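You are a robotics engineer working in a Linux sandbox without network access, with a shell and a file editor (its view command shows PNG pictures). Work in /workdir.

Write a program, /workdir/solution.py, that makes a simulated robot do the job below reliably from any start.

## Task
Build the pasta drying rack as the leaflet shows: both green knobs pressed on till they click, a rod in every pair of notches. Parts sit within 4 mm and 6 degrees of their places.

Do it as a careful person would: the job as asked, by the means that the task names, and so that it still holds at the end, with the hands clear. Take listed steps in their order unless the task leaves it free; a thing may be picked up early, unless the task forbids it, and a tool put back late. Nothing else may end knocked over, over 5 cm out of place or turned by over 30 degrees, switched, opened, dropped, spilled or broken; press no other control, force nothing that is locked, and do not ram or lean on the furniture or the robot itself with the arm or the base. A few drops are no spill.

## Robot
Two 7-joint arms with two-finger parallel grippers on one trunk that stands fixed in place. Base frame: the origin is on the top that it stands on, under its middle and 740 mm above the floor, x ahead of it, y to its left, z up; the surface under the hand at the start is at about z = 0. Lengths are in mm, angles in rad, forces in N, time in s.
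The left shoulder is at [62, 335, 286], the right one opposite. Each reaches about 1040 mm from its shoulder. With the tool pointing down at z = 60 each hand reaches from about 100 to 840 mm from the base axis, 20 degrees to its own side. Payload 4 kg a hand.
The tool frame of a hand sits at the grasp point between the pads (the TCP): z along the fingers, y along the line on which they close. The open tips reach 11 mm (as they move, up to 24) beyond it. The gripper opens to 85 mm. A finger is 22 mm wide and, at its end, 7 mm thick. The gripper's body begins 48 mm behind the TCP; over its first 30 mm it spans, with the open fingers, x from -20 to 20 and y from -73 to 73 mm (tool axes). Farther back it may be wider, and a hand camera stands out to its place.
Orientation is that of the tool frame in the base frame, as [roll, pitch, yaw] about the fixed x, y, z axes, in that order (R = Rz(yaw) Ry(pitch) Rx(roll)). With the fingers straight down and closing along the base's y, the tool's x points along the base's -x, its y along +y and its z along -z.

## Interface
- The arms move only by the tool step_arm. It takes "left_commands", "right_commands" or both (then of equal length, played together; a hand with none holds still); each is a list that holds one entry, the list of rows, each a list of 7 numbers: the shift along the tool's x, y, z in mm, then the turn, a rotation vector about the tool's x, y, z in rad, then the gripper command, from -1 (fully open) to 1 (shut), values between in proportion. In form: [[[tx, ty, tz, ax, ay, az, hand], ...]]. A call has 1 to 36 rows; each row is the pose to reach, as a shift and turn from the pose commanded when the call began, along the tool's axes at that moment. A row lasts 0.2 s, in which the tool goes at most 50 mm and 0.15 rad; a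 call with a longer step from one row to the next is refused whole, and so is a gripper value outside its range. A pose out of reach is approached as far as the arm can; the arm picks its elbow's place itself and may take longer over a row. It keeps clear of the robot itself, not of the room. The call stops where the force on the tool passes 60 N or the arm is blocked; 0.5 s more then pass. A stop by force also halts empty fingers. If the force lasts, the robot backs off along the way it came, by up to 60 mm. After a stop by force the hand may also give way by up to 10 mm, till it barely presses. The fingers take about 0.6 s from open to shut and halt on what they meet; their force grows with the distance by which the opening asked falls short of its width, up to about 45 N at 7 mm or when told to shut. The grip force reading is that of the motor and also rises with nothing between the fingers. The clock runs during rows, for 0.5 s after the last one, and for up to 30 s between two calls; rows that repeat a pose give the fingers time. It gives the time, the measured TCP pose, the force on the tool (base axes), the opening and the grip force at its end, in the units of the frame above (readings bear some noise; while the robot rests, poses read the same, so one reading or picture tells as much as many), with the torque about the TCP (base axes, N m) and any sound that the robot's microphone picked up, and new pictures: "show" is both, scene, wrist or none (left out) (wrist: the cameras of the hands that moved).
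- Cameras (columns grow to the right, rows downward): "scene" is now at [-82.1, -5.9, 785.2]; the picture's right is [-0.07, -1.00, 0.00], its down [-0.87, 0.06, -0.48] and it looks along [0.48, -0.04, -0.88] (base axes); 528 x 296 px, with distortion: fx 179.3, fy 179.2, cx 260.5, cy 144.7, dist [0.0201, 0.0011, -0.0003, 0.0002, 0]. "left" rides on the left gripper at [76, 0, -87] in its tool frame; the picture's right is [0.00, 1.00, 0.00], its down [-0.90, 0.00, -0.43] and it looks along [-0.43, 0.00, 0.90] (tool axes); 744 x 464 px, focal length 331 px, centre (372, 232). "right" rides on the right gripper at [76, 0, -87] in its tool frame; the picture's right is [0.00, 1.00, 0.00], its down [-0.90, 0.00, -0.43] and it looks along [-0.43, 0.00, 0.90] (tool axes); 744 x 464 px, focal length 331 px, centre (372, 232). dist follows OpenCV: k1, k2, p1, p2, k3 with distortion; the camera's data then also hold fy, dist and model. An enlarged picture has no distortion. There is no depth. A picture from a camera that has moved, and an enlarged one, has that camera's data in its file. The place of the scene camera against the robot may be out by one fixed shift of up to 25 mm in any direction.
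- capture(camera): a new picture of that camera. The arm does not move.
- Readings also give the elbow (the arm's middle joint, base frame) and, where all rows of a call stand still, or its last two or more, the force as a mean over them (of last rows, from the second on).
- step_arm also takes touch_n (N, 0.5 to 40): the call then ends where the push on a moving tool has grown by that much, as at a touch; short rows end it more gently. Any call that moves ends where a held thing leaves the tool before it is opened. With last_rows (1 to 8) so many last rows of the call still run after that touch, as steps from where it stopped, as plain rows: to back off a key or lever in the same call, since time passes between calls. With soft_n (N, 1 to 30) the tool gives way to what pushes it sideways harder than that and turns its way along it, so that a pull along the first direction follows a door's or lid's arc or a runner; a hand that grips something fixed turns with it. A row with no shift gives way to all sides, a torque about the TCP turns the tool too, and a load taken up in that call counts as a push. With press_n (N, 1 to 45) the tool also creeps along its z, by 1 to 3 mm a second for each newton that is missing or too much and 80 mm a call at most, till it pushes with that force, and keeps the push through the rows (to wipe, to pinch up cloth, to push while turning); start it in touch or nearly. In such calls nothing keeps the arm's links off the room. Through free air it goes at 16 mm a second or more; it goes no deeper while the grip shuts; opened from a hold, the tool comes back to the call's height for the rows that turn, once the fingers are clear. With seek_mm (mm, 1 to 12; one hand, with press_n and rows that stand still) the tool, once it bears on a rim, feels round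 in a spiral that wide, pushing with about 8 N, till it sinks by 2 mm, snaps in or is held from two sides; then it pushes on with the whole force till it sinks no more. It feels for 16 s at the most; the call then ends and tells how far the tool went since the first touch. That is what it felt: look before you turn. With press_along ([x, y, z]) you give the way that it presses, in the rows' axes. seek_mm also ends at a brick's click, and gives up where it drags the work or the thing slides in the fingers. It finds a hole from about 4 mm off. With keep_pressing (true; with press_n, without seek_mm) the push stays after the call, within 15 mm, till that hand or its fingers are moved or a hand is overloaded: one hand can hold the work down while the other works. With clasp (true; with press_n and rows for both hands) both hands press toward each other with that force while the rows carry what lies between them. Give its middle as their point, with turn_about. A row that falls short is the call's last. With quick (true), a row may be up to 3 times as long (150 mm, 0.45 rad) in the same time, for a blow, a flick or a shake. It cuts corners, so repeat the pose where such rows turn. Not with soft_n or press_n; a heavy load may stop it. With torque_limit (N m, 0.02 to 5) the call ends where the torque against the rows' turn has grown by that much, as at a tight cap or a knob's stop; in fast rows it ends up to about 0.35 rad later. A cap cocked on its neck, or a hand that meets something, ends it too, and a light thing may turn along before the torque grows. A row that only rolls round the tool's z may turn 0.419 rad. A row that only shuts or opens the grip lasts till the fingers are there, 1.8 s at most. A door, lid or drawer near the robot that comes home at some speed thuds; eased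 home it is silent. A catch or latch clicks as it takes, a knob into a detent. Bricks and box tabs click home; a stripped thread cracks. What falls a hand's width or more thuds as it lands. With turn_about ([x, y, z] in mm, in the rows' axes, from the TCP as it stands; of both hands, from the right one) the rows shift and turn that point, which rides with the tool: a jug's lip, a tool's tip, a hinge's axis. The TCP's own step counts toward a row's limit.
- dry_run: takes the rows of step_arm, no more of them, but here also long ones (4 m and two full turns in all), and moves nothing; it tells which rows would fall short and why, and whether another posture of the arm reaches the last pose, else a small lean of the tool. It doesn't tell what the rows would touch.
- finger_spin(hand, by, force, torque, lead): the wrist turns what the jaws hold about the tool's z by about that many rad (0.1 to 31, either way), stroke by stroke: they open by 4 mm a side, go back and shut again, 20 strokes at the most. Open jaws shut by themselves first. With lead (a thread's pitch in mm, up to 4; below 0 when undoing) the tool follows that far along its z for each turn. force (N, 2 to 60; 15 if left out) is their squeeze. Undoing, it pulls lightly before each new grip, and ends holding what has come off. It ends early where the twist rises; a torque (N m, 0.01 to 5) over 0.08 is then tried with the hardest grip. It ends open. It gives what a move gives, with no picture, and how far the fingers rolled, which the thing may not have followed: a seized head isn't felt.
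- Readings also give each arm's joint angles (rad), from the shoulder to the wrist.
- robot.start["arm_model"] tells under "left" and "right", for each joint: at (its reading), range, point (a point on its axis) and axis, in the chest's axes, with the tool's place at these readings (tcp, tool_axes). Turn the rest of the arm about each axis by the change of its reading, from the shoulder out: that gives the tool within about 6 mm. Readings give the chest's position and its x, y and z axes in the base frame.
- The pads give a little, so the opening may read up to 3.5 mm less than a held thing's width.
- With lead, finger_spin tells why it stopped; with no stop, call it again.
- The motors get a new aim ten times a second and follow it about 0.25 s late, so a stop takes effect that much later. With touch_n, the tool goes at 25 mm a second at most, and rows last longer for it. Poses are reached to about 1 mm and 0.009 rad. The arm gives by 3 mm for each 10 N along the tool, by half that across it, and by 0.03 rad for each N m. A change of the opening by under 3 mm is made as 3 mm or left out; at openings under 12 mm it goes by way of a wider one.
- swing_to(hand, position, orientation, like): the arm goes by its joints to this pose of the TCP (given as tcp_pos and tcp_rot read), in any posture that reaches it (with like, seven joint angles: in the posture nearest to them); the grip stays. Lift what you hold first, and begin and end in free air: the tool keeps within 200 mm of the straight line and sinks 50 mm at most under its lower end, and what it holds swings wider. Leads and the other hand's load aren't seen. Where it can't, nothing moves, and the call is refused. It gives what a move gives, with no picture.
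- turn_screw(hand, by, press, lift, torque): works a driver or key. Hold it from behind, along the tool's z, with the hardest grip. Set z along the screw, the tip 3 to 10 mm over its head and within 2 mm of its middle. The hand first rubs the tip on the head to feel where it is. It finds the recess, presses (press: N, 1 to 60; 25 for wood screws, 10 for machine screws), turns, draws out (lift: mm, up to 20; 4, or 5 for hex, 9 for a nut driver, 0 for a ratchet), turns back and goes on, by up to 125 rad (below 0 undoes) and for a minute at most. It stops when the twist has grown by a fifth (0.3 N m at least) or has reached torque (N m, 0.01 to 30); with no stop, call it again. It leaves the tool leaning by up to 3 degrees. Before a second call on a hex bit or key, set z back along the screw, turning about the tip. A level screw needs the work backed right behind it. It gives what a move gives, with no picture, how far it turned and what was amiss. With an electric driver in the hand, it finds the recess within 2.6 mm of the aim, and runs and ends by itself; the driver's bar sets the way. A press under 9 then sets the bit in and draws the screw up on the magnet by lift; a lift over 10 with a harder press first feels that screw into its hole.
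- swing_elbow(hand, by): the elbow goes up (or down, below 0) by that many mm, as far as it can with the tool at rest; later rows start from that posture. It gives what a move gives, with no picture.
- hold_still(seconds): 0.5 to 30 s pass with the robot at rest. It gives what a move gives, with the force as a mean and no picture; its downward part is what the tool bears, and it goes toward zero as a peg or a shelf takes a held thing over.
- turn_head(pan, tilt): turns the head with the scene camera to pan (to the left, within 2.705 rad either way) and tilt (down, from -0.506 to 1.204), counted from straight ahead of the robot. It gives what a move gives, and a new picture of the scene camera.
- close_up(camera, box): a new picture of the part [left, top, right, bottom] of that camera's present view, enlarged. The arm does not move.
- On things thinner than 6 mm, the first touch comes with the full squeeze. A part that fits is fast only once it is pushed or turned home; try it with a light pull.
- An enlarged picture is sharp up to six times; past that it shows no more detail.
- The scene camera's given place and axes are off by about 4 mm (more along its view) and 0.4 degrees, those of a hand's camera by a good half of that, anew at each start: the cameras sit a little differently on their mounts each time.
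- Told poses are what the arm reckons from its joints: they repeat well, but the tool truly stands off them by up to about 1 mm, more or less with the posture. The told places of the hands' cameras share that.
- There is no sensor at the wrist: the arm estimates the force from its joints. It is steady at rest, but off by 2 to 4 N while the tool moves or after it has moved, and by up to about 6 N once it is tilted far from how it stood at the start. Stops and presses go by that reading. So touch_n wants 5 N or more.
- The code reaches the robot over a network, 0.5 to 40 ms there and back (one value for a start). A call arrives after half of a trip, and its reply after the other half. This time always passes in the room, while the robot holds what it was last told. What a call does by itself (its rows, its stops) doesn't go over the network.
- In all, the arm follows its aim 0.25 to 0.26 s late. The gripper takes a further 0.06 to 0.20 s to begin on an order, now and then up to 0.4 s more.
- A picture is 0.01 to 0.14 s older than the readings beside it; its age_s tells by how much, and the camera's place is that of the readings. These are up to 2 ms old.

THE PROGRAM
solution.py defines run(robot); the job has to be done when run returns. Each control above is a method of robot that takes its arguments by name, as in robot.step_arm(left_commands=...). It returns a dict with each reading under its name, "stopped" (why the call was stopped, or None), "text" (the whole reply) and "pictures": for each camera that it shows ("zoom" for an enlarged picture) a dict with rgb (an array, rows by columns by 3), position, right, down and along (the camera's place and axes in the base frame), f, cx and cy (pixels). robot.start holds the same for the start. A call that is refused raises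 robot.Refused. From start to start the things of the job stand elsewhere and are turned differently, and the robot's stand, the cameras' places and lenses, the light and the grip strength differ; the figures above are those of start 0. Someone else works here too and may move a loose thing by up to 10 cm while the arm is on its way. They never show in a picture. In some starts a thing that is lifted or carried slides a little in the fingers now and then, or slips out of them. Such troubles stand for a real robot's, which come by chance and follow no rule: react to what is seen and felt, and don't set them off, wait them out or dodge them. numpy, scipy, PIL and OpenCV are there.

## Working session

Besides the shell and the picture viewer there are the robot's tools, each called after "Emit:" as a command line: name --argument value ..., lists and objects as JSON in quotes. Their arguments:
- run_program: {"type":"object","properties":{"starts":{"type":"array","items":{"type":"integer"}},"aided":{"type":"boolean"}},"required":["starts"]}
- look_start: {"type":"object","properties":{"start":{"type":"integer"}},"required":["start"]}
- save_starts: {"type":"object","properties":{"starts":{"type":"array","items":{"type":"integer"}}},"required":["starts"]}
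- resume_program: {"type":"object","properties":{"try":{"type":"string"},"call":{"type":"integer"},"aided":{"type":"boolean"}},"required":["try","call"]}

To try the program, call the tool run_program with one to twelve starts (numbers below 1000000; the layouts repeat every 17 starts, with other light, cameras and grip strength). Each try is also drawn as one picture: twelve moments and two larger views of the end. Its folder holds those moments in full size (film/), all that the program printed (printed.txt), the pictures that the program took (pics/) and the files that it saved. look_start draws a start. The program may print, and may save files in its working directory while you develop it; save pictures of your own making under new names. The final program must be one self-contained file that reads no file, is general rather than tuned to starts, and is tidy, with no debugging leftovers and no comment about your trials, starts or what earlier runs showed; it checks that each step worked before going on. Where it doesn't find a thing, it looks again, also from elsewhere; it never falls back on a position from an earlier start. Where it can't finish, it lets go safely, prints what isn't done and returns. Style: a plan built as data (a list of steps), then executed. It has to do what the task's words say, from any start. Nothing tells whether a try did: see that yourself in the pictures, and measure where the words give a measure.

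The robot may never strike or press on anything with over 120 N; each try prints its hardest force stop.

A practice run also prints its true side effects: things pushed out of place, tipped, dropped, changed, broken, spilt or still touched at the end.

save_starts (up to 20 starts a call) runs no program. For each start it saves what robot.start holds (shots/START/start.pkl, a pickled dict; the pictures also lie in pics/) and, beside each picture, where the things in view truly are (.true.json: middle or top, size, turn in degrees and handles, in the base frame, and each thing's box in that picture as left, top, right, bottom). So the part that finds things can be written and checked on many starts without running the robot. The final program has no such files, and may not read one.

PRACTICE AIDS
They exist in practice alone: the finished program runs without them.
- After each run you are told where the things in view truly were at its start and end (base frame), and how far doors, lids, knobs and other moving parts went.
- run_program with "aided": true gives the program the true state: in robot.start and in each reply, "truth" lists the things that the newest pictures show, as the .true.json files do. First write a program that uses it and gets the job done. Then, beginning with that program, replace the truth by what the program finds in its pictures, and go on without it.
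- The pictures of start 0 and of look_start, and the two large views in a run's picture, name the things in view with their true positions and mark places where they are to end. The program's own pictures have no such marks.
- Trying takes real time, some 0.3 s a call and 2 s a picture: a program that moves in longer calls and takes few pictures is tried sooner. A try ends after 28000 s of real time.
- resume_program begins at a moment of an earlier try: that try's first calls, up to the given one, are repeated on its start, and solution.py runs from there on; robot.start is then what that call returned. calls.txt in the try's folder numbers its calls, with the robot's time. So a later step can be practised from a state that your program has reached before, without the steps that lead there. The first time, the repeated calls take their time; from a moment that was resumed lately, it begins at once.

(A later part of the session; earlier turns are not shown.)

```bash
cd /workdir && cat src/f_hand.py src/h_plan.py src/z_run.py
```

```text
# ----------------------------------------------------------------------------
# One arm with its gripper and camera
# ----------------------------------------------------------------------------

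FULL_OPENING = 85.0
GIVE = 0.3  # mm that the arm yields for each newton


class Hand:
    """Moves one arm in base-frame poses and takes pictures with its camera."""

    def __init__(self, robot, name, readings):
        self.robot, self.name, self.readings = robot, name, readings
        chest = pose(readings["chest position"], np.array(readings["chest axes"], float).T)
        self.arm = Kinematics(readings["arm_model"][name], chest)
        self.side = np.sign(self.arm.shoulder[1])
        self.aim = self.pose
        self.opening = min(self.width, FULL_OPENING)
        self.camera = Camera(table_tint(readings["pictures"][name]["rgb"]))
        self.held, self.grasp, self.grip = None, None, None
        self.clicked = False

    @property
    def pose(self):
        turn = Rotation.from_euler("xyz", self.readings[self.name + "_tcp_rot"]).as_matrix()
        return pose(self.readings[self.name + "_tcp_pos"], turn)

    @property
    def joints(self):
        return np.array(self.readings[self.name + "_joint angles"], float)

    @property
    def width(self):
        return float(self.readings[self.name + "_width"])

    @property
    def force(self):
        return np.array(self.readings[self.name + "_force"], float)

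    def call(self, control, **arguments):
        try:
            return getattr(self.robot, control)(**arguments)
        except self.robot.Refused as refusal:
            raise Trouble(f"{control} was refused") from refusal

    def note(self, reply, aim=None):
        """Keeps the readings of a reply; returns why the call stopped, if it did."""
        self.readings.update({key: value for key, value in reply.items() if key != "pictures"})
        self.clicked |= any(line.startswith("heard") and ("snap" in line or "click" in line) for line in reply["text"].splitlines())
        DEBUG('reply', self, reply)
        if aim is not None:
            distance, angle = gap(aim, self.pose)
            self.aim = self.pose if reply["stopped"] or distance > 2.5 or angle > 0.02 else aim
        return reply["stopped"]

    def is_at(self, target):
        distance, angle = gap(target, self.pose)
        return distance < 4 and angle < 0.03

    def row(self, target):
        change = inverse(self.aim) @ target
        return [*change[:3, 3].tolist(), *turn_of(change).tolist(), 1 - 2 * self.opening / FULL_OPENING]

    def play(self, rows, aim, **options):
        return self.note(self.call("step_arm", **{self.name + "_commands": [rows]}, **options), aim)

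    def follow(self, poses, **options):
        """Moves through the poses, a row for each; returns why it stopped, if it did."""
        poses = list(poses)
        while poses:
            rows, last = [], self.aim
            while poses and len(rows) < 34 and gap(self.aim, last)[1] < 2.6:
                distance, angle = gap(last, poses[0])
                share = 1 / max(distance / 48, angle / 0.145, 1)
                last = poses.pop(0) if share == 1 else blend(last, poses[0], share)
                rows.append(self.row(last))
            stopped = self.play(rows, last, **options)
            if stopped or not self.is_at(last):
                return stopped
        return None

    def go(self, target, speed=40.0, rest=0, **options):
        """A straight move, at speed mm a row; returns why it stopped, if it did."""
        distance, angle = gap(self.aim, target)
        count = int(max(distance / speed, angle / 0.12)) + 1
        return self.follow([blend(self.aim, target, k / count) for k in range(1, count + 1)] + [target] * rest, **options)

    def move(self, target, speed=40.0, rest=0):
        """A straight move that has to get there."""
        for _ in range(2):
            if self.go(target, speed, rest):
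                break
            if self.is_at(target):
                return
        raise Trouble("a move fell short")

    def swing(self, target, joints):
        """A move by the joints, into the posture nearest to the given one."""
        angles = Rotation.from_matrix(target[:3, :3]).as_euler("xyz")
        reply = self.call("swing_to", hand=self.name, position=target[:3, 3].tolist(), orientation=angles.tolist(), like=joints.tolist())
        if self.note(reply, target):
            raise Trouble("a move was stopped")

    def can_reach(self, targets):
        """The posture in which the arm, going on from its present one, reaches the last target; None if it can't."""
        joints = self.joints[None]
        for target in targets:
            joints, reached = self.arm.polish(target[None], joints, rounds=8)
            if not reached[0] or self.arm.slack(joints)[0] < 0.05:
                return None
        return joints[0]

    def set_opening(self, opening):
        self.opening = opening
        return self.go(self.aim, rest=2)

    def press(self, force):
        """Creeps down till it pushes with this force, then eases off."""
        self.play([self.row(self.aim)] * 8, None, press_n=force, press_along=(-self.aim[2, :3]).tolist())
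        self.aim = self.pose
        self.go(shift(z=GIVE * max(self.force[2] - 4, 0)) @ self.aim)
        self.aim = self.pose

    def wait(self, seconds=0.5):
        self.note(self.call("hold_still", seconds=seconds))

    def look(self):
        """A picture taken at rest."""
        self.wait()
        return View(self.call("capture", camera=self.name)["pictures"][self.name], self.width, self.camera)

    def zoom(self, view, points, margin=8.0):
        """An enlarged picture of these points, with a margin in mm; None if they are out of the picture."""
        points = np.atleast_2d(points)
        pixels = view.project(points)
        if not view.inside(pixels.mean(axis=0), -10):
            return None
        pad = margin * view.focal / view.depth(points).min()
        share = np.clip(((np.ptp(pixels, axis=0) + 2 * pad) / view.size).max(), 1 / 5, 0.8)
        half = view.size * share / 2
        centre = np.clip((pixels.min(axis=0) + pixels.max(axis=0)) / 2, half, view.size - half)
        box = np.r_[centre - half, centre + half]
        zoomed = View(self.call("close_up", camera=self.name, box=box.tolist())["pictures"]["zoom"], self.width, self.camera)
        zoomed.table = view.table + [0, 0, exposure_step(view, zoomed, box)]
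        return zoomed
# ----------------------------------------------------------------------------
# How each kind of part is handled, and the plan
# ----------------------------------------------------------------------------


@dataclass(eq=False)
class Grasp:
    """The pads close along the frame's y over the point (x, z), the finger tips reaching depth beyond it."""
    point: tuple
    depth: float
    width: float
    lean: float = 0.0
    cost: float = 0.0
    frame: np.ndarray = field(default_factory=lambda: np.eye(4))

    @property
    def tool(self):
        """The tool's pose in the part's frame."""
        return (self.frame @ shift(self.point[0], 0, self.point[1]) @ TOOL_DOWN @ spin(Y, self.lean)
                @ shift(z=self.depth - fingertip(self.width)))

    @property
    def opening(self):
        return self.width + 13

    @property
    def release(self):
        return self.width + 9


@dataclass
class Side:
    """A side of a stick as it lies on top: a frame at the stick's middle, and the stick's width and height."""
    frame: np.ndarray
    width: float
    height: float

    def grasp(self, x, lean, cost=0.0):
        """A grasp whose finger tips just clear what the stick lies on."""
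        tips = 1.5 + self.height / 16 + 11 * abs(np.sin(lean))
        return Grasp((x, tips + 8 * np.cos(lean) - self.height / 2), 8, self.width, lean, cost, self.frame)

    def grasps(self, end):
        """Grasps all along the stick, up to this far from its middle."""
        return [self.grasp(share * end, lean, 0.5 + abs(share) + 2 * abs(lean))
                for share in (0, -0.55, 0.55, -1, 1) for lean in (0, -0.4, 0.4, -0.6, 0.75)]

    @property
    def slant(self):
        """The grasp by which the stick is stood on its end, or laid down from there."""
        return self.grasp(92, 0.87, 1.0)

    @property
    def rest(self):
        return inverse(self.frame), self.slant


def sides_of(width, height):
    return [Side(shift(z=height / 2) @ spin(X, k * QUARTER), *size) for k, size in enumerate([(width, height), (height, width)] * 2)]


def grasps_of(sides, end):
    return [grasp for side in sides for grasp in [side.slant, *side.grasps(end)]]


@dataclass
class Handling:
    """grasps: the holds in which a part is put in place. shifts: those that serve only to set it down better.
    rests: how to set it down, the better way first, each with the grasp that takes it up again.
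    symmetries: the moves that leave it as it is.
    entry: how far above its seat it meets its mates. play: how far off it may be and still go in.
    far_looks (any one), near_look: where it is held (toward the camera, aside, above the seat) for the
    camera to see it and its mates. marks: its own points that are looked at closely.
    lift: how far it is lifted straight up. push: the force by which it is felt to be home.
    drop: from how far above its seat it is let go instead.
    """
    grasps: list
    shifts: list
    rests: list
    symmetries: list
    entry: float
    play: float
    far_looks: list
    near_look: tuple
    marks: list
    lift: float = 62.0
    push: float = 10.0
    drop: float = 0.0


def turns(count):
    return [spin(Z, 2 * np.pi * k / count) for k in range(count)]


UPRIGHT, ON_END = np.eye(4), spin(Y, -QUARTER)
POST_SIDE = Side(shift(z=100) @ spin(Y, -QUARTER), 24, 24)
ARM_SIDES, BAR_SIDES = sides_of(22, ARM_HEIGHT), sides_of(22, BAR_HEIGHT)
POST_GRASPS = [Grasp((0, 190), 9, 24), Grasp((0, 190), 9, 24, 0.26, 1.0), Grasp((0, 190), 9, 24, -0.26, 0.8),
               Grasp((0, 188), 9, 24, -0.44, 1.6), Grasp((-3, 180), 7, 24, -0.61, 2.5)]
POST_SLANT = Grasp((-3, 140), 8, 24, -0.8, 1.0)
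ARM_GRASPS = [Grasp((0, 13), 8.6, 22), Grasp((57, 13), 8.6, 22, 0, 0.5), Grasp((92, 13), 8.6, 22, 0, 1.8),
              *(Grasp((x, 13), 7, 22, lean, 1.2 + x / 60) for x in (0, 57, 92) for lean in (-0.35, 0.35))]
BAR_GRASPS = [Grasp((-30, 6), 3.4, 22), Grasp((-60, 6), 3.4, 22, 0, 0.8), Grasp((-30, 6), 1, 22, 0.3, 2.5),
              Grasp((-30, 6), 1, 22, -0.3, 2.5)]
KNOB_GRASPS = [Grasp((0, 20), 13.6, 25), Grasp((0, 20), 11, 25, 0.35, 1.5), Grasp((0, 20), 11, 25, -0.35, 1.5)]
KNOB_SLANTS = [Grasp((-2.6, 18), 7, 25, -0.61, 1.0), Grasp((0, 3), 4.5, 18, -2.18, 1.0)]
KNOB_SHIFTS = [*KNOB_SLANTS,
               *(Grasp((0, 19.5), 7 - 6 * abs(lean), 25, side * (KNOB_TILT + lean), 0.5 + 2 * abs(lean))
                 for side in (-1, 1) for lean in (0, -0.3, 0.3, 0.6)),
               *(Grasp((0, 0), 3, KNOB_HEIGHT, 0, 3.0, shift(z=13) @ spin(X, side * QUARTER)) for side in (-1, 1)),
               *(Grasp((0, 6), 10 - 8 * abs(lean), 25, np.pi + lean, 1.0 + abs(lean)) for lean in (0, -0.4, 0.4))]
ROD_GRASPS = [Grasp((-50, 0), 12, 12), Grasp((-50, 0), 4.5, 12, 0, 1.5), Grasp((-70, 0), 4.5, 12, 0, 2.0),
              *(Grasp((-50, 0), 1.8, 12, lean, 4.0) for lean in (-0.3, 0.3))]
HANDLING = {
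    "post": Handling(
        POST_GRASPS, [POST_SLANT, *POST_SIDE.grasps(85), *replace(POST_SIDE, frame=POST_SIDE.frame @ spin(Z, np.pi)).grasps(85)],
        rests=[(UPRIGHT, POST_GRASPS[0]), (spin(Y, QUARTER), POST_SLANT)], symmetries=turns(4),
        entry=30, play=2.0, far_looks=[(-15, 25, 75), (-15, -25, 75)], near_look=(0, 0, 45), marks=[(0, 0, 0), (0, 0, 60)]),
    "arm": Handling(
        ARM_GRASPS, grasps_of(ARM_SIDES, 110),
        rests=[(UPRIGHT, ARM_GRASPS[1]), (ON_END, ARM_SIDES[0].slant), ARM_SIDES[1].rest, ARM_SIDES[2].rest], symmetries=turns(2),
        entry=49.5, play=2.0, far_looks=[(0, -35, 85)], near_look=(0, 32, 62), marks=[(-30, 0, 26), (0, 0, 26)]),
    "bar": Handling(
        BAR_GRASPS, grasps_of(BAR_SIDES[:2], 105),
        rests=[(UPRIGHT, BAR_GRASPS[0]), (ON_END, BAR_SIDES[0].slant), BAR_SIDES[1].rest],
        symmetries=turns(2) + [turn @ shift(z=BAR_HEIGHT) @ spin(X, np.pi) for turn in turns(2)],
        entry=23.5, play=1.3, far_looks=[(-190, -28, 55), (-110, -55, 60), (-40, -80, 120), (-40, 80, 120)], near_look=(0, 28, 36),
        marks=[(-120, 0, 12), (-95, 0, 12)], push=8.0),
    "knob": Handling(
        KNOB_GRASPS, KNOB_SHIFTS,
        rests=[(UPRIGHT, KNOB_GRASPS[0]), (spin(Y, KNOB_TILT), KNOB_SLANTS[0]), (spin(X, np.pi), KNOB_SLANTS[1])], symmetries=turns(24),
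        entry=11, play=1.2, far_looks=[(-60, 0, 48)], near_look=(0, 0, 39), marks=[(0, 0, 5), (0, 0, 21)], lift=35.0, push=6.0),
    "rod": Handling(
        ROD_GRASPS, Side(np.eye(4), 12, 12).grasps(115),
        rests=[(UPRIGHT, ROD_GRASPS[1])], symmetries=[turn @ spin(X, roll) for roll in (0, -0.25, 0.25, -0.5, 0.5) for turn in turns(2)],
        entry=10, play=2.0, far_looks=[(-190, 0, 65), (-90, 0, 90), (0, -80, 140), (0, 80, 140)], near_look=(0, 0, 40),
        marks=[(-135, 0, 0), (-110, 0, 0)], lift=85.0, push=6.0, drop=2.5),
}


@dataclass
class Step:
    """A part of this kind goes to this point of its mate, or midway between these points of its two mates."""
    name: str
    kind: str
    mates: tuple
    point: tuple
    turn: float = 0.0
    clicks: bool = False

    def mouths(self, built):
        """Where the part first meets each mate."""
        return np.array([apply(built[mate].pose, self.point + HANDLING[self.kind].entry * Z) for mate in self.mates])

    def goal(self, built):
        mouths = self.mouths(built)
        heading = yaw_of(built["base"].pose) if len(mouths) == 1 else np.arctan2(*(mouths[1] - mouths[0])[1::-1])
        return shift(*mouths.mean(axis=0) - HANDLING[self.kind].entry * Z) @ spin(Z, heading + self.turn)


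# The rods go to the two sides by turns, so that the rack stays balanced.
PLAN = [
    Step("post 1", "post", ("base",), (-POST_SPAN, 0, SLAB_TOP)),
    Step("post 2", "post", ("base",), (POST_SPAN, 0, SLAB_TOP)),
    Step("arm 1", "arm", ("post 1",), (0, 0, SHOULDER), turn=QUARTER),
    Step("arm 2", "arm", ("post 2",), (0, 0, SHOULDER), turn=QUARTER),
    Step("tie bar", "bar", ("post 1", "post 2"), (0, 0, SHOULDER + ARM_HEIGHT)),
    Step("knob 1", "knob", ("post 1",), (0, 0, SHOULDER + ARM_HEIGHT + BAR_HEIGHT + 0.5), clicks=True),
    Step("knob 2", "knob", ("post 2",), (0, 0, SHOULDER + ARM_HEIGHT + BAR_HEIGHT + 0.5), clicks=True),
    *(Step(f"rod {number}", "rod", ("arm 1", "arm 2"), (notch, 0, NOTCH_FLOOR + ROD_RADIUS))
      for number, notch in enumerate(sorted(NOTCHES, key=abs), 1)),
]
# ----------------------------------------------------------------------------
# The job
# ----------------------------------------------------------------------------

MOST_GOES, MOST_SURVEYS = 8, 16


def work(builder):
    """Carries out the plan. Everything is surveyed at first, after each setback, and at the end as a check."""
    goes, tuned = dict.fromkeys((step.name for step in PLAN), 0), False
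    for _ in range(MOST_SURVEYS):
        try:
            builder.survey()
            if not tuned:
                builder.tune_cameras()
                tuned = True
            if all(map(builder.is_done, PLAN)):
                return
            for step in itertools.filterfalse(builder.is_done, PLAN):
                while not builder.is_done(step):
                    if goes[step.name] == MOST_GOES:
                        return
                    goes[step.name] += 1
                    DEBUG('step', step, builder)
                    builder.carry_out(step)
                builder.setbacks = 0
        except Trouble as trouble:
            print(f"Setback: {trouble}.")
            DEBUG('trouble', trouble, builder)
            builder.setbacks += 1
            builder.back_off()


def run(robot):
    builder = Builder(robot)
    work(builder)
    builder.leave()
    left = [step.name for step in PLAN if not builder.is_done(step)]
    print("Not done: " + ", ".join(left) + "." if left else "The rack is built.")
```

```bash
cd /workdir && cat src/j_builder.py
```

```text
# ----------------------------------------------------------------------------
# Choosing how to take a part and where to put it
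# ----------------------------------------------------------------------------

HOVER = 95.0


def displaced(tool, offset):
    """The tool pose moved level toward its camera's side, aside and up."""
    aside = unit(tool[:3, 1] * [1, 1, 0])
    return shift(*np.dot(offset, [np.cross(Z, aside), aside, Z])) @ tool


def way_in(tool, kind, aside):
    """The tool's path to a grasp: a look from aside, the way in along the fingers, and the lift."""
    inward = [tool @ shift(z=-back) for back in np.linspace(HOVER, 0, 5)]
    return [tool @ shift(0, aside, -HOVER - 10), *inward, shift(z=HANDLING[kind].lift) @ tool]


def lesser_rests(hand):
    """Ways to let go of the held part however it hangs in the fingers, those that let it fall least first."""
    def fall(tool):
        part = Thing(hand.held.kind, tool @ hand.grip)
        return part.middle[2] - min(part.bottom, lowest(carried(tool[None], hand_spheres(hand.width)))[0])

    tools = sorted((TOOL_DOWN @ spin(Y, lean) for lean in np.linspace(-0.9, 0.9, 13)), key=fall)
    return [(pose(turn=(tool @ hand.grip)[:3, :3]), None) for tool in tools]


@dataclass
class Choice:
    """A way to take a thing: the tool's path, the posture at its start, and the rest if it is only to be set down."""
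    cost: float
    hand: Hand
    thing: Thing
    grasp: Grasp
    path: np.ndarray = None
    joints: np.ndarray = None
    rest: tuple = None


def feasible(choices, most=None):
    """The choices that can be carried out (or the first so many of them), the cheapest first."""
    return sorted(itertools.islice((choice for choice in choices if np.isfinite(choice.cost)), most), key=lambda choice: choice.cost)


class Planner(Workshop):
    """Finds grasps and places that the hands can reach without touching anything."""

    def __init__(self, robot):
        super().__init__(robot)
        self.setbacks = 0
        self.failed_grasps = []

    def cheapest(self, cost):
        """The index of the least cost. After setbacks chance has a say, so that the same thing isn't tried again."""
        cost = cost + self.setbacks * self.random.uniform(0, 1, len(cost))
        return int(cost.argmin()), float(cost.min())

    def way_to_take(self, hand, thing, grasp):
        """The best way for this hand to take the thing by this grasp."""
        tools = [thing.pose @ twin @ grasp.tool for twin in HANDLING[thing.kind].symmetries]
        paths = np.array([way_in(tool, thing.kind, aside) for tool in tools for aside in (-50, 50)
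                          if tool[2, 2] < -0.5 and abs(tool[2, 1]) < 0.55])
        if not len(paths):
            return Choice(np.inf, hand, thing, grasp)
        cost, joints = self.rate(hand, paths, grasp.opening, [thing], min(thing.bottom, BOARD_TOP))
        for failed in self.failed_grasps:
            cost += [3 * (distance < 20 and angle < 0.2) for distance, angle in (gap(failed, path[-2]) for path in paths)]
        best, least = self.cheapest(cost)
        return Choice(least + grasp.cost, hand, thing, grasp, paths[best], joints[best])

    def way_to_fit(self, hand, step, part, grasp, grip):
        """The best way to bring a part, so gripped, to its seat: cost, the part's turn there, path and first posture."""
        handling, goal = HANDLING[step.kind], step.goal(self.built)
        ways = [(rank, twin, [far, handling.near_look, (0, 0, handling.entry), (0, 0, 0)])
                for rank, far in enumerate(handling.far_looks) for twin in handling.symmetries if twin[2, 2] > 0]
        paths = np.array([[displaced(goal @ twin @ inverse(grip), offset) for offset in offsets] for _, twin, offsets in ways])
        cost, joints = self.rate(hand, paths, grasp.release, [part], 0)
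        room = clearance(carried(paths[:, 0] @ grip, part_spheres(part.shape)), self.obstacles(part), self.stands)
        best, least = self.cheapest(np.where(room > 3, cost + 2 * ramp(-room, -20, 0) + [way[0] for way in ways], np.inf))
        return least, ways[best][1], paths[best], joints[best]

    def free_spots(self, near):
        """Places of bare table, away from everything, the best first."""
        spots = np.array([(x, y, 20.0, 0.0) for x in range(120, 500, 35) for y in range(-630, 631, 35)])
        bare = self.bareness(spots)
        room = clearance(spots[:, None], self.things, self.stands)
        worth = 250 * bare + 3 * np.minimum(room, 110) - 0.25 * np.linalg.norm(spots[:, :2] - near[:2], axis=1)
        worth[(room < 45) | (bare < -0.3)] = -np.inf
        chosen = []
        while len(chosen) < 16 and np.isfinite(worth.max()):
            chosen.append(spots[worth.argmax(), :2])
            worth[np.linalg.norm(spots[:, :2] - chosen[-1], axis=1) < 60] = -np.inf
        return chosen

    def way_to_set_down(self, hand, part, grasp, grip, rest, spots):
        """The best way to set a part, so gripped, down to rest: cost, its pose there and the posture above."""
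        turn, next_grasp = rest
        twin = min(HANDLING[part.kind].symmetries, key=lambda twin: np.round((turn @ twin @ inverse(grip))[2, 2], 4))
        tool = turn @ twin @ inverse(grip)
        if tool[2, 2] > -0.55 or abs(tool[2, 1]) > 0.25 or not spots:
            return np.inf, None, None
        places = np.array([Rest(part.kind, turn).placed(*spot, 0, k * np.pi / 6) for spot in spots for k in range(12)])
        raised = max(1.5 - lowest(carried(places[:1] @ twin @ inverse(grip), hand_spheres(grasp.width)))[0], 0)
        tools = shift(z=raised) @ places @ twin @ inverse(grip)
        cost, joints = self.rate(hand, np.stack([shift(z=60) @ tools, tools, tools @ shift(z=-60)], axis=1), grasp.release, [part], -5)
        if next_grasp:
            onward = np.array([way_in(place @ next_grasp.tool, part.kind, 0) for place in places])
            cost += np.min([self.rate(taker, onward, next_grasp.opening, [part], -5)[0] for taker in self.hands], axis=0)
            cost += raised / 4 if raised < 14 else np.inf
        spheres = carried(places, part_spheres(part.shape))
        cost += 3 * (1 - self.bareness(spheres).min(axis=1)) + np.linspace(0, 2, len(cost))
        best, least = self.cheapest(np.where(clearance(spheres, self.obstacles(part), self.stands) > 35, cost, np.inf))
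        return least, shift(z=raised) @ places[best] @ twin, joints[best]

    def takes(self, things, grasps):
        return feasible(self.way_to_take(*way) for way in itertools.product(self.hands, things, grasps))

    def choices(self, step, things):
        """Ways to take one of the things to its seat or, if there is none, to a better place on the table."""
        handling = HANDLING[step.kind]
        fitting = {(hand, grasp): self.way_to_fit(hand, step, things[0], grasp, inverse(grasp.tool))[0]
                   for hand in self.hands for grasp in handling.grasps}
        if not np.isfinite(min(fitting.values())):
            return []
        choices = feasible(replace(take, cost=take.cost + fitting[take.hand, take.grasp]) for take in self.takes(things, handling.grasps))
        takes = [] if choices else self.takes(things, handling.grasps + handling.shifts)
        spots = self.free_spots(takes[0].thing.middle) if takes else []
        for rest in handling.rests:
            costs = (self.way_to_set_down(take.hand, take.thing, take.grasp, inverse(take.grasp.tool), rest, spots)[0] for take in takes)
            choices = choices or feasible((replace(take, cost=take.cost + cost, rest=rest) for take, cost in zip(takes, costs)), 4)
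        return choices

    def choose(self, step, things):
        """The best way to take one of the things. Those that lie on the rack come first, as they may be in the way."""
        on_rack = [thing for thing in things if clearance(carried(thing.pose[None], part_spheres(thing.shape)), self.built.values()) < 3]
        for group in filter(None, (on_rack, things)):
            for choice in self.choices(step, group):
                DEBUG('choice', choice)
                return choice
        raise Trouble(f"no {step.kind} is seen that can be taken to its seat")


# ----------------------------------------------------------------------------
# Picking up, turning over and putting in place
# ----------------------------------------------------------------------------

NUDGES = [(0, 0), (0, 0), (0, 0), (1, 0), (-1, 0), (0, 1), (0, -1)]
MATE_SLACK = {"base": [3, 3, 0.4, 0.001, 0.001, 0.02], "post": [0.7, 0.7, 0.7, 0.02, 0.02, 0.03],
              "arm": [3, 3, 0.7, 0.015, 0.02, 0.04]}


class Builder(Planner):
    """Carries out steps of the plan."""

    def __init__(self, robot):
        super().__init__(robot)
        self.clicked = set()

    def is_done(self, step):
        if step.name not in self.built:
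            self.clicked.discard(step.name)
        return step.name in (self.clicked if step.clicks else self.built)

    def examine(self, choice):
        """Looks at a thing from the two places above it and corrects its pose."""
        hand, thing, views = choice.hand, choice.thing, []
        self.park(self.other(hand))
        hand.opening = choice.grasp.opening
        for k in (0, 1):
            self.travel(hand, choice.path[k], None if k else choice.joints, list(choice.path[k + 1:]))
            views += self.look(hand, *([] if thing.is_long else [thing.middle]), margin=30)
        starts = [(1.0, thing)]
        for rest in (rest for rest in RESTS if rest.kind == thing.kind):
            turned = (Thing(thing.kind, rest.placed(*thing.middle[:2], thing.bottom, thing.heading + h)) for h in rest.headings)
            starts += [(rest.odds, start) for start in turned if start.is_lying == thing.is_lying]
        results, others = [], self.around(thing)
        for odds, start in starts:
            result = fit_resting(start, views, others, span=18)
            results.append((odds * result.evidence, result))
            if result.good and result.support > 0.93:
                break
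        result = max(results, key=lambda item: item[0])[1]
        if thing.is_long and result.support < 0.9:
            tilted = strongest(fit_leaning(Thing(thing.kind, start), views, others, 5) for start in (thing.pose, result.pose))
            result = tilted if tilted.support > result.support + 0.08 else result
        DEBUG('fit', 'examine ' + thing.kind, result, thing, views, others)
        if not result.good or (thing.kind == "rod" and is_notched(Thing("rod", result.pose), views, others)):
            self.doubted.append(thing)
            raise Trouble(f"the {thing.kind} isn't where it was")
        thing.pose = result.pose

    def approach(self, step, things):
        """Chooses one of the things and brings a hand over it."""
        for _ in range(3):
            choice = self.choose(step, things)
            self.examine(choice)
            again = self.way_to_take(choice.hand, choice.thing, choice.grasp)
            if np.isfinite(again.cost):
                self.travel(choice.hand, again.path[1], again.joints, list(again.path[2:]))
                return replace(again, rest=choice.rest)
        raise Trouble(f"the {step.kind} can't be reached")

    def seize(self, choice):
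        """Goes down to the thing, shuts the fingers on it and sees how it sits in them."""
        hand, part, tool = choice.hand, choice.thing, choice.path[-2]
        hand.move(tool @ shift(z=-42), speed=25)
        if hand.go(tool, touch_n=9):
            if gap(hand.pose, tool)[0] > 5:
                self.failed_grasps.append(tool)
                raise Trouble("the fingers met something")
            hand.go(shift(z=1.5) @ hand.aim)
        hand.set_opening(0)
        hand.held, hand.grasp, self.has_lifted = part, choice.grasp, True
        hand.grip = shift(*(inverse(hand.pose) @ tool)[:3, 3] * [1, 0, 1]) @ inverse(choice.grasp.tool)
        try:
            if not -4 < hand.width - choice.grasp.width < 3:
                raise Trouble(f"the {part.kind} wasn't caught")
            self.measure_grip(hand, self.look(hand, *([] if part.is_long else [part.middle])))
        except Trouble:
            self.let_go(hand)
            raise

    def check_hold(self, hand):
        """Raises if the part has left the fingers."""
        if hand.held and hand.width < 4:
            self.things.remove(hand.held)
            hand.held = None
            raise Trouble("the part has slipped out")

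    def measure_grip(self, hand, views):
        """Corrects where the part sits in the fingers: it may have slid or swivelled between the pads."""
        self.check_hold(hand)
        part, tool = hand.held, views[0].tool
        part.pose, pads = tool @ hand.grip, tool @ shift(z=12)
        roll = 0.004 if part.is_long else 0.03
        swivels = [spin(Y, angle) for angle in (0, -0.13, 0.13, -0.28, 0.28, -0.45, 0.45, -0.65, 0.65)]
        swivels += [] if part.is_long else [spin(X, -0.15), spin(X, 0.15)]
        fits = [fit_sliding(part, views, [3, 0.7, 3, roll, 0.04, 0.006], 5, frame=pads, span=12)]
        for drop, swivel in itertools.product((0, 12), swivels):
            if strongest(fits).good and strongest(fits).support > 0.88:
                break
            start = Thing(part.kind, shift(z=-drop) @ pads @ swivel @ inverse(pads) @ part.pose)
            fits.append(fit_sliding(start, views, [6, 0.7, 6, roll, 0.08, 0.006], 9, frame=pads, span=60))
        result = strongest(fits)
        DEBUG('fit', f'held {part.kind} ({len(fits)})', result, part, views, [], tool)
        if not result.good or result.fill < 0.15:
            raise Trouble(f"the {part.kind} isn't seen in the fingers")
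        part.pose, hand.grip = result.pose, inverse(tool) @ result.pose
        for view in views:
            view.load = [Thing(part.kind, part.pose)]

    def measure_mates(self, step, views):
        for mate in (self.built[name] for name in step.mates):
            result = fit(mate.shape, mate.pose, views, MATE_SLACK[mate.kind], 6, self.around(mate), mate.pose)
            DEBUG('fit', 'mate ' + mate.kind, result, mate, views, self.around(mate))
            if result.good:
                mate.pose = result.pose
            elif result.length > 20:
                raise Trouble(f"the {mate.kind} isn't where it was")

    def sight(self, hand, step):
        """Brings the part over its seat, seeing both on the way. Returns its pose in the seat, or None if it has slid."""
        handling, grip, views = HANDLING[step.kind], hand.grip, []
        cost, twin, path, joints = self.way_to_fit(hand, step, hand.held, hand.grasp, grip)
        if not np.isfinite(cost):
            raise Trouble("the seat can't be reached with this grip")
        for k in (0, 1):
            spot = path[k] @ grip @ inverse(hand.grip)
            self.travel(hand, spot, None if k else joints, list(path[k + 1:]))
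            mouth = min(step.mouths(self.built), key=lambda point: np.linalg.norm(point - apply(spot, (60, 0, 40))))
            seen = self.look(hand, [mouth, mouth - 10 * Z], apply(hand.pose @ hand.grip, handling.marks), margin=18)
            self.measure_grip(hand, seen)
            views += seen
            distance, angle = gap(grip, hand.grip)
            if distance > 10 or angle > 0.1:
                return None
        self.measure_mates(step, views)
        return step.goal(self.built) @ twin

    def align(self, hand, place):
        """Brings the held part to a pose, correcting the tool's position till the readings agree."""
        hand.move(place @ inverse(hand.grip), speed=20, rest=1)
        for _ in range(3):
            error = (place - hand.pose @ hand.grip)[:2, 3]
            if np.abs(error).max() < 0.55:
                break
            hand.move(shift(*error) @ hand.aim, rest=1)

    def insert(self, hand, step):
        """Lowers the held part onto its mates, looking and trying again till it is home."""
        handling = HANDLING[step.kind]
        for nudge in NUDGES:
            seat = self.sight(hand, step)
            if seat is None:
                continue
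            seat = shift(*np.multiply(nudge, 0.8 * handling.play)) @ seat
            hand.move(shift(z=handling.near_look[2]) @ seat @ inverse(hand.grip), speed=25)
            self.align(hand, shift(z=handling.entry + 4) @ seat)
            above = hand.aim
            hand.go(shift(z=(handling.drop or -3) - handling.entry - 4) @ above, touch_n=handling.push)
            self.check_hold(hand)
            short = (hand.pose @ hand.grip - seat)[2, 3]
            DEBUG('insert', step, hand, seat, short)
            if short < handling.drop + min(handling.entry / 2, 6):
                return
            hand.move(shift(z=8) @ above, speed=12)
        raise Trouble(f"the {step.kind} doesn't go in")

    def press_home(self, hand, step):
        """Presses down, harder each time, till a click is heard."""
        for force in (18, 24, 32):
            if not hand.clicked:
                hand.press(force)
        if hand.clicked:
            self.clicked.add(step.name)

    def let_go(self, hand):
        """Opens the fingers and draws them back along themselves."""
        if hand.held:
            hand.held.pose, hand.held = hand.pose @ hand.grip, None
        hand.set_opening(hand.grasp.release)
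        hand.move(hand.aim @ shift(z=-60), speed=15)

    def set_down(self, hand, rests):
        """Sets the held part down on the bare table, in the first of these ways that can be reached."""
        part, spots = hand.held, self.free_spots(hand.pose[:3, 3])
        self.park(self.other(hand))
        for rest in rests:
            cost, place, joints = self.way_to_set_down(hand, part, hand.grasp, hand.grip, rest, spots)
            if np.isfinite(cost):
                break
        else:
            raise Trouble("there is no place to set the part down")
        self.travel(hand, shift(z=60) @ place @ inverse(hand.grip), joints, [place @ inverse(hand.grip)])
        with suppress(Trouble):
            self.measure_grip(hand, self.look(hand, apply(hand.pose @ hand.grip, HANDLING[part.kind].marks), margin=18))
        DEBUG('setdown', hand, place)
        if hand.held is None:
            raise Trouble("the part has slipped out")
        hand.go(shift(z=30) @ place @ inverse(hand.grip), speed=20)
        hand.go(shift(z=-34) @ hand.aim, touch_n=6)
        self.check_hold(hand)
        self.let_go(hand)
        part.pose = shift(z=-Thing(part.kind, place).bottom) @ place

    def put_away(self, hand):
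        """Frees a hand of what it holds, in the best way that is left."""
        if hand.held:
            self.set_down(hand, HANDLING[hand.held.kind].rests + lesser_rests(hand))

    def confirm(self, hand, step, part):
        """Looks whether the part that was let go sits in its place; if it is off, it counts as loose."""
        hand.go(hand.aim @ shift(z=-25))
        self.built.pop(step.name, None)
        views = self.look(hand, *([] if part.is_long else [part.middle]), margin=20)
        if not self.inspect(step, part, views, self.around(part), 0.65):
            raise Trouble(f"{step.name} isn't seen in its place")

    def carry_out(self, step):
        """One go at a step. It may only leave a part lying better for the next go."""
        for hand in self.hands:
            self.put_away(hand)
        in_place = self.built.get(step.name)
        choice = self.approach(step, [in_place] if in_place else self.loose(step.kind))
        hand, part = choice.hand, choice.thing
        self.seize(choice)
        hand.clicked = False
        if not in_place:
            hand.move(choice.path[-1] @ inverse(choice.path[-2]) @ hand.aim, speed=14)
            if choice.rest:
                self.set_down(hand, [choice.rest])
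                return
            self.insert(hand, step)
        if step.clicks:
            self.press_home(hand, step)
        self.let_go(hand)
        self.confirm(hand, step, part)

    def withdraw(self, hand):
        """Lifts what a hand holds, or draws its empty fingers back, unless that leaves it less room."""
        target = shift(z=60) @ hand.aim if hand.held else hand.aim @ shift(z=-60)
        joints = hand.can_reach([target])
        if hand.pose[2, 3] < 360 and joints is not None:
            before, after = self.room(hand, np.array([hand.joints, joints]))
            if after > min(before, TRAVEL_MARGIN):
                hand.go(target, touch_n=15)

    def back_off(self):
        """After a setback: takes the hands away from whatever they are at, and sets down what they hold."""
        for hand in self.hands:
            hand.wait()
            hand.aim = hand.pose
            with suppress(Trouble):
                self.check_hold(hand)
            with suppress(Trouble):
                self.withdraw(hand)
                self.put_away(hand)

    def leave(self):
        """Ends with the hands empty and clear. A part for which no place is found is lowered till it rests on something."""
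        self.back_off()
        for hand in self.hands:
            with suppress(Trouble):
                if hand.held:
                    hand.go(shift(z=-hand.pose[2, 3]) @ hand.aim, touch_n=6)
                    self.let_go(hand)
                self.park(hand)
```

```bash
cd /workdir && cat src/i_workshop.py src/a_geometry.py src/c_kinematics.py
```

```text
# ----------------------------------------------------------------------------
# Keeping track of where everything is
# ----------------------------------------------------------------------------

# Where the left hand looks from (x, y, z, heading); the right hand mirrors it.
VANTAGES = [(300, 560, 380, 1.57), (410, 350, 370, 1.57), (400, 330, 380, 0), (250, 130, 380, 1.0), (400, 90, 370, -1.57)]
MORE_VANTAGES = [(450, 600, 400, 0.6), (330, 450, 420, -0.7), (470, 180, 400, 0.3), (150, 60, 420, 0.5), (330, 0, 430, -2.2)]


class Workshop(Arms):
    """The arms, with what they know of the rack and of the loose parts."""

    def __init__(self, robot):
        super().__init__(robot)
        self.built = {}
        self.views = []
        self.bare = None
        self.doubted = []
        self.has_lifted = False

    def loose(self, kind):
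        taken = [*self.built.values(), *(hand.held for hand in self.hands)]
        return [thing for thing in self.things if thing.kind == kind and thing not in taken]

    def missing(self):
        """How many parts of each kind are unaccounted for."""
        counts = {kind: sum(step.kind == kind for step in PLAN) - sum(t.kind == kind for t in self.things) for kind in HANDLING}
        return {kind: count for kind, count in counts.items() if count > 0}

    def around(self, *ignored):
        """The things that may hide another in a picture."""
        held = [hand.held for hand in self.hands]
        return [thing for thing in self.obstacles(*ignored, *held) if thing.kind not in ("unseen", "wall")]

    def bareness(self, points):
        """Up to 1: how surely the table is bare round each of the points, less near its ends."""
        cells = np.clip((points[..., :2] - TABLE_AREA[0]) // CELL, 0, np.subtract(self.bare.shape[::-1], 1)).astype(int)
        return self.bare[cells[..., 1], cells[..., 0]] - 2 * ramp(np.abs(points[..., 1]), 500, 750)

    def look(self, hand, *targets, margin=14.0):
        """A picture, and an enlarged one of each set of points that it shows."""
        view = hand.look()
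        zooms = [hand.zoom(view, points, margin) for points in targets]
        return [view] + [zoom for zoom in zooms if zoom is not None]

    def tour(self, vantages):
        """Pictures from the vantage points of both hands."""
        views = []
        for hand in sorted(self.hands, key=lambda hand: (hand.held is not None, hand.side)):
            self.park(self.other(hand))
            rise = max((self.load(hand)[:, 2:].sum(axis=1)).max() - 60, 0)
            for x, y, z, heading in vantages if hand.side > 0 else vantages[::-1]:
                hand.opening = 0 if hand.held else 24
                try:
                    self.travel(hand, tool_down((x, y * hand.side, z + rise), heading * hand.side))
                except Trouble:
                    continue
                views.append(hand.look())
                views[-1].load = [Thing(hand.held.kind, hand.pose @ hand.grip)] if hand.held else []
        return views

    def circle(self, hand, height, shares):
        """Pictures from above the base, the wrist turned by these shares of its range."""
        self.park(self.other(hand))
        middle, views = (*self.built["base"].pose[:2, 3], height), []
        poses = np.array([tool_down(middle, heading) @ shift(x=-15) for heading in np.arange(-np.pi, np.pi, 0.26)])
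        cost, joints = self.rate(hand, poses[:, None], hand.opening, (), 0)
        cost[self.room(hand, joints) < TRAVEL_MARGIN] = np.inf
        usable = [k for k in np.argsort(joints[:, 6]) if cost[k] < cost.min() + 1.5]
        for k in dict.fromkeys(usable[round(share * (len(usable) - 1))] for share in shares if usable):
            with suppress(Trouble):
                self.travel(hand, poses[k], joints[k])
                views.append(hand.look())
        return views

    def survey(self):
        """Finds everything anew; where something isn't seen, looks from other places too."""
        views = []
        for hand in self.hands:
            if len(self.built) > 1 and not hand.held:
                hand.opening = 24
                views += self.circle(hand, 480, (0.3, 0.7))
        for vantages in (VANTAGES, MORE_VANTAGES):
            self.views = views = views + self.tour(vantages)
            if self.find_base():
                self.find_fixtures()
                self.find_rack()
                if self.find_loose(on_rack=self.has_lifted or vantages is MORE_VANTAGES):
                    return
        if not self.built:
            raise Trouble("the base isn't seen")

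    def find_base(self):
        """Finds the base; what is built on it goes along. Returns whether it is seen."""
        if not self.built:
            base = first_base([hand.camera for hand in self.hands], self.views)
            self.built = {"base": base} if base else {}
            return base is not None
        base, *parts = self.built.values()
        places = [base.pose] + [sighting.fit.pose for sighting in resting(Overview(self.views), {"base": 1}, LOW_FLOORS)]
        trials = []
        for place in places:
            place = place if abs(wrap(yaw_of(place) - yaw_of(base.pose))) < QUARTER else place @ spin(Z, np.pi)
            level = shift(*place[:2, 3]) @ spin(Z, yaw_of(place))
            moved = [Thing(part.kind, level @ inverse(base.pose) @ part.pose) for part in parts]
            trials.append(fit(base.shape, level, self.views, [5, 5, 0.3, 0.001, 0.001, 0.03], 7, moved))
        best = strongest(trials)
        DEBUG('fit', 'base again', best)
        if best.support < 0.5:
            return False
        change = best.pose @ inverse(base.pose)
        for thing in self.built.values():
            thing.pose = change @ thing.pose
        return True

    def find_fixtures(self):
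        """Forgets where the parts were, and finds the leaflet and the bare table."""
        self.bare = cv2.erode(cv2.blur(Overview(self.views).slice("table", 0), (5, 5)), np.ones((25, 25)))
        leaflet = find_leaflet(self.views)
        kept = ("wall", "holder") if leaflet else ("wall", "holder", "leaflet")
        self.things = [thing for thing in self.things if thing.kind in kept]
        self.things += filter(None, [leaflet, self.built["base"], *(hand.held for hand in self.hands)])

    def find_rack(self):
        """Finds the parts that are in their places, or nearly."""
        for step in PLAN:
            expected = self.built.pop(step.name, None)
            if all(mate in self.built for mate in step.mates):
                part, others = Thing(step.kind, step.goal(self.built)), list(self.built.values())
                views = best_views(self.views, part.shape, part.pose, others)
                if expected and not views:
                    self.built[step.name] = part
                if step.name in self.built or self.inspect(step, part, views, others, 0.42 if expected else 0.7):
                    self.things.append(part)

    def inspect(self, step, part, views, others, enough):
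        """Looks for the part in the step's place and counts it as built if it sits well. Returns whether it is seen."""
        goal = step.goal(self.built)
        result = fit_sliding(Thing(part.kind, goal), views, [3, 3, 1.5, 0.01, 0.02, 0.04], 5, others, span=30 * (part.kind == "rod"))
        DEBUG('fit', 'inspect ' + step.name, result, Thing(part.kind, goal), views, others)
        if result.length < 20 or result.support < enough or result.fill < 0.2:
            return False
        part.pose, error = result.pose, inverse(goal) @ result.pose
        aside = abs(error[0, 3]) if part.kind == "rod" else 0
        if aside < 3 and error[2, 3] < 5 and error[2, 2] > np.cos(0.09):
            self.built[step.name] = part
        return True

    def find_loose(self, on_rack):
        """Finds the missing parts on the table and, if asked, on and against the rack. Returns whether all are surely found."""
        wanted, known = self.missing(), self.around()
        table = Overview(self.views, known)
        sightings = list(resting(table, wanted, LOW_FLOORS))
        if on_rack:
            rack = Overview(self.views, known, self.built["base"].middle[:2] + [[-300], [300]])
            sightings += [*resting(rack, wanted, HIGH_FLOORS, 0.8), *leaning(rack, wanted, 0.8)]
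        found = likeliest(sightings, wanted, table, self.doubted)
        self.things += found
        if not any(thing.kind == "holder" for thing in self.things):
            self.things += [Thing("holder", shift(z=BOARD_TOP - post.bottom) @ post.pose) for post in self.loose("post") if post.axis[2] > 0.98]
        DEBUG('things', self)
        return not self.missing() and not any(same_thing(*pair) for pair in itertools.product(found, self.doubted))

    def tune_cameras(self):
        """Calibrates the hand cameras finely, on the base seen from close by and from several sides."""
        base = self.built["base"]
        views = [view for hand in self.hands for view in self.circle(hand, 190, (0, 0.33, 0.67, 1))]
        if fit(base.shape, base.pose, views, [3, 3, 0.3, 0.001, 0.001, 0.02], 5, self.around(base)).support < 0.5:
            raise Trouble("the base isn't where it was")
        calibrate([hand.camera for hand in self.hands], self.views + views, base, self.around(base))
        DEBUG('cameras', self, self.views + views)
import itertools
from contextlib import suppress
from dataclasses import dataclass, field, replace

import cv2
import numpy as np
from scipy.ndimage import map_coordinates
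from scipy.sparse.csgraph import dijkstra
from scipy.spatial import ConvexHull
from scipy.spatial.distance import cdist
from scipy.spatial.transform import Rotation

# ----------------------------------------------------------------------------
# Poses (4 x 4 matrices; mm and rad)
# ----------------------------------------------------------------------------

HANDS = ("left", "right")
X, Y, Z = np.eye(3)


def pose(position=(0, 0, 0), turn=(0, 0, 0)):
    """A pose from a position and a rotation vector or rotation matrix."""
    out = np.eye(4)
    turn = np.asarray(turn, float)
    out[:3, :3] = turn if turn.ndim == 2 else cv2.Rodrigues(turn)[0]
    out[:3, 3] = position
    return out


def shift(x=0.0, y=0.0, z=0.0):
    return pose((x, y, z))


def spin(axis, angle):
    return pose(turn=axis * angle)


def inverse(a):
    return pose(-a[:3, :3].T @ a[:3, 3], a[:3, :3].T)


def apply(a, points):
    return np.asarray(points, float) @ a[:3, :3].T + a[:3, 3]


def turn_of(a):
    return Rotation.from_matrix(a[:3, :3]).as_rotvec()


def yaw_of(a):
    return float(np.arctan2(a[1, 0], a[0, 0]))


def gap(a, b):
    """The distance and the angle between two poses."""
    d = inverse(a) @ b
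    return float(np.linalg.norm(d[:3, 3])), float(np.linalg.norm(turn_of(d)))


def blend(a, b, share):
    d = inverse(a) @ b
    return a @ pose(d[:3, 3] * share, turn_of(d) * share)


def unit(v):
    v = np.asarray(v, float)
    return v / np.maximum(np.linalg.norm(v, axis=-1, keepdims=True), 1e-9)


def wrap(angle):
    return (angle + np.pi) % (2 * np.pi) - np.pi


def frame_along(origin, axis):
    """A frame with its x along the axis and its y level."""
    return shift(*origin) @ spin(Z, np.arctan2(axis[1], axis[0])) @ spin(Y, -np.arctan2(axis[2], np.hypot(*axis[:2])))


TOOL_DOWN = pose(turn=np.diag([-1.0, 1.0, -1.0]))


def tool_down(position, heading, lean=0.0):
    """The tool pointing down, its camera toward the heading, the fingers leaning toward the camera's side."""
    return shift(*position) @ spin(Z, heading + np.pi) @ TOOL_DOWN @ spin(Y, lean)


class Trouble(Exception):
    """Something did not go as planned."""
# ----------------------------------------------------------------------------
# Arm kinematics
# ----------------------------------------------------------------------------

UPPER_ARM, FOREARM, WRIST_TO_TCP = 420.8, 314.4, 309.5


class Kinematics:
    """Forward and inverse kinematics of one arm, for many postures at once."""

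    def __init__(self, model, chest):
        self.at = np.array(model["at"], float)
        self.low, self.high = np.array(model["range"], float).T
        self.points = apply(chest, model["point"])
        self.axes = unit(np.array(model["axis"]) @ chest[:3, :3].T)
        tool_axes = Rotation.from_matrix(np.array(model["tool_axes"]).T).as_matrix()
        self.tool = chest @ pose(model["tcp"], tool_axes)
        self.cross = np.array([np.cross(np.eye(3), axis) for axis in self.axes])
        _, points, axes = self.forward(np.zeros((1, 7)))
        self.shoulder = np.r_[points[0, 0, :2], points[0, 1, 2]]
        self.sign = np.sign(axes[0].sum(axis=1))

    def forward(self, joints):
        """The tool poses and each joint's point and axis."""
        count = len(joints)
        turn, move = np.tile(np.eye(3), (count, 1, 1)), np.zeros((count, 3))
        points, axes = np.empty((count, 7, 3)), np.empty((count, 7, 3))
        for j, cross in enumerate(self.cross):
            points[:, j] = turn @ self.points[j] + move
            axes[:, j] = turn @ self.axes[j]
            angle = (joints[:, j] - self.at[j])[:, None, None]
            turn = turn @ (np.eye(3) + np.sin(angle) * cross + (1 - np.cos(angle)) * (cross @ cross))
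            move = points[:, j] - turn @ self.points[j]
        tools = np.tile(np.eye(4), (count, 1, 1))
        tools[:, :3, :3] = turn @ self.tool[:3, :3]
        tools[:, :3, 3] = turn @ self.tool[:3, 3] + move
        return tools, points, axes

    def polish(self, targets, joints, rounds=6):
        """The nearest postures that reach the targets, and whether they do."""
        joints = np.array(joints, float)
        for index in range(rounds + 1):
            tools, points, axes = self.forward(joints)
            twist = Rotation.from_matrix(targets[:, :3, :3] @ tools[:, :3, :3].transpose(0, 2, 1))
            error = np.c_[(targets[:, :3, 3] - tools[:, :3, 3]) / 300, twist.as_rotvec()]
            if index == rounds:
                return joints, np.linalg.norm(error, axis=1) < 0.003
            jac = np.concatenate([np.cross(axes, tools[:, None, :3, 3] - points) / 300, axes], axis=2)
            step = jac @ np.linalg.solve(jac.transpose(0, 2, 1) @ jac + 3e-4 * np.eye(6), error[..., None])
            joints += np.clip(step[..., 0], -0.35, 0.35)

    def guess(self, targets, swivel):
        """Elbow-up postures of the idealised arm, the elbow swung by swivel about the shoulder-wrist line."""
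        reach = targets[:, :3, 3] - WRIST_TO_TCP * targets[:, :3, 2] - self.shoulder
        length = np.linalg.norm(reach, axis=1, keepdims=True)
        along = reach / length
        up = unit(Z - along * along[:, 2:])
        swivel = np.reshape(swivel, (-1, 1))
        out = np.cos(swivel) * up + np.sin(swivel) * np.cross(along, up)
        cosine = np.clip((UPPER_ARM**2 + length**2 - FOREARM**2) / (2 * UPPER_ARM * length), -1, 0.9999)
        upper = cosine * along + np.sqrt(1 - cosine**2) * out
        fore = unit(reach - UPPER_ARM * upper)
        hinge = unit(np.cross(upper, fore))
        first = Rotation.from_matrix(np.stack([np.cross(hinge, upper), hinge, upper], axis=2))
        second = np.stack([np.cross(hinge, fore), hinge, fore], axis=1)
        last = second @ targets[:, :3, :3] @ np.diag([-1.0, -1.0, 1.0])
        bend = np.arccos(np.clip((upper * fore).sum(axis=1), -1, 1))
        return np.c_[self._ball(first.as_matrix(), True), bend, self._ball(last, False)] * self.sign

    @staticmethod
    def _ball(turn, untwisted_link):
        """z-y-z angles of a shoulder or wrist, on the branch that keeps the arm's links untwisted."""
        angles = np.c_[np.arctan2(turn[:, 1, 2], turn[:, 0, 2]), np.arccos(np.clip(turn[:, 2, 2], -1, 1)),
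                       np.arctan2(turn[:, 2, 1], -turn[:, 2, 0])]
        flip = np.abs(angles[:, 2 if untwisted_link else 0]) > 2.2
        angles[flip] = angles[flip] * [1, -1, 1] + [np.pi, 0, np.pi]
        return wrap(angles)

    def between(self, start, end, distance, angle):
        """Postures on the line between two postures, so many mm and rad of the tool apart at most."""
        tools = self.forward(np.linspace(start, end, 9))[0]
        steps = np.array([gap(a, b) for a, b in zip(tools, tools[1:])]) / [distance, angle]
        return np.linspace(start, end, int(8 * steps.max()) + 2)

    def slack(self, joints):
        """How far each posture is from its nearest joint limit or from the stretched arm."""
        room = np.minimum(joints - self.low, self.high - joints)
        room[:, 3] = np.minimum(room[:, 3] * 1.5, joints[:, 3] - 0.35)
        return room.min(axis=1)

    def solve(self, targets, swivel):
        """Postures for the targets, and their slack (negative where there is none)."""
        joints, reached = self.polish(targets, self.guess(targets, swivel), rounds=4)
        return joints, np.where(reached, self.slack(joints), -1.0)
```

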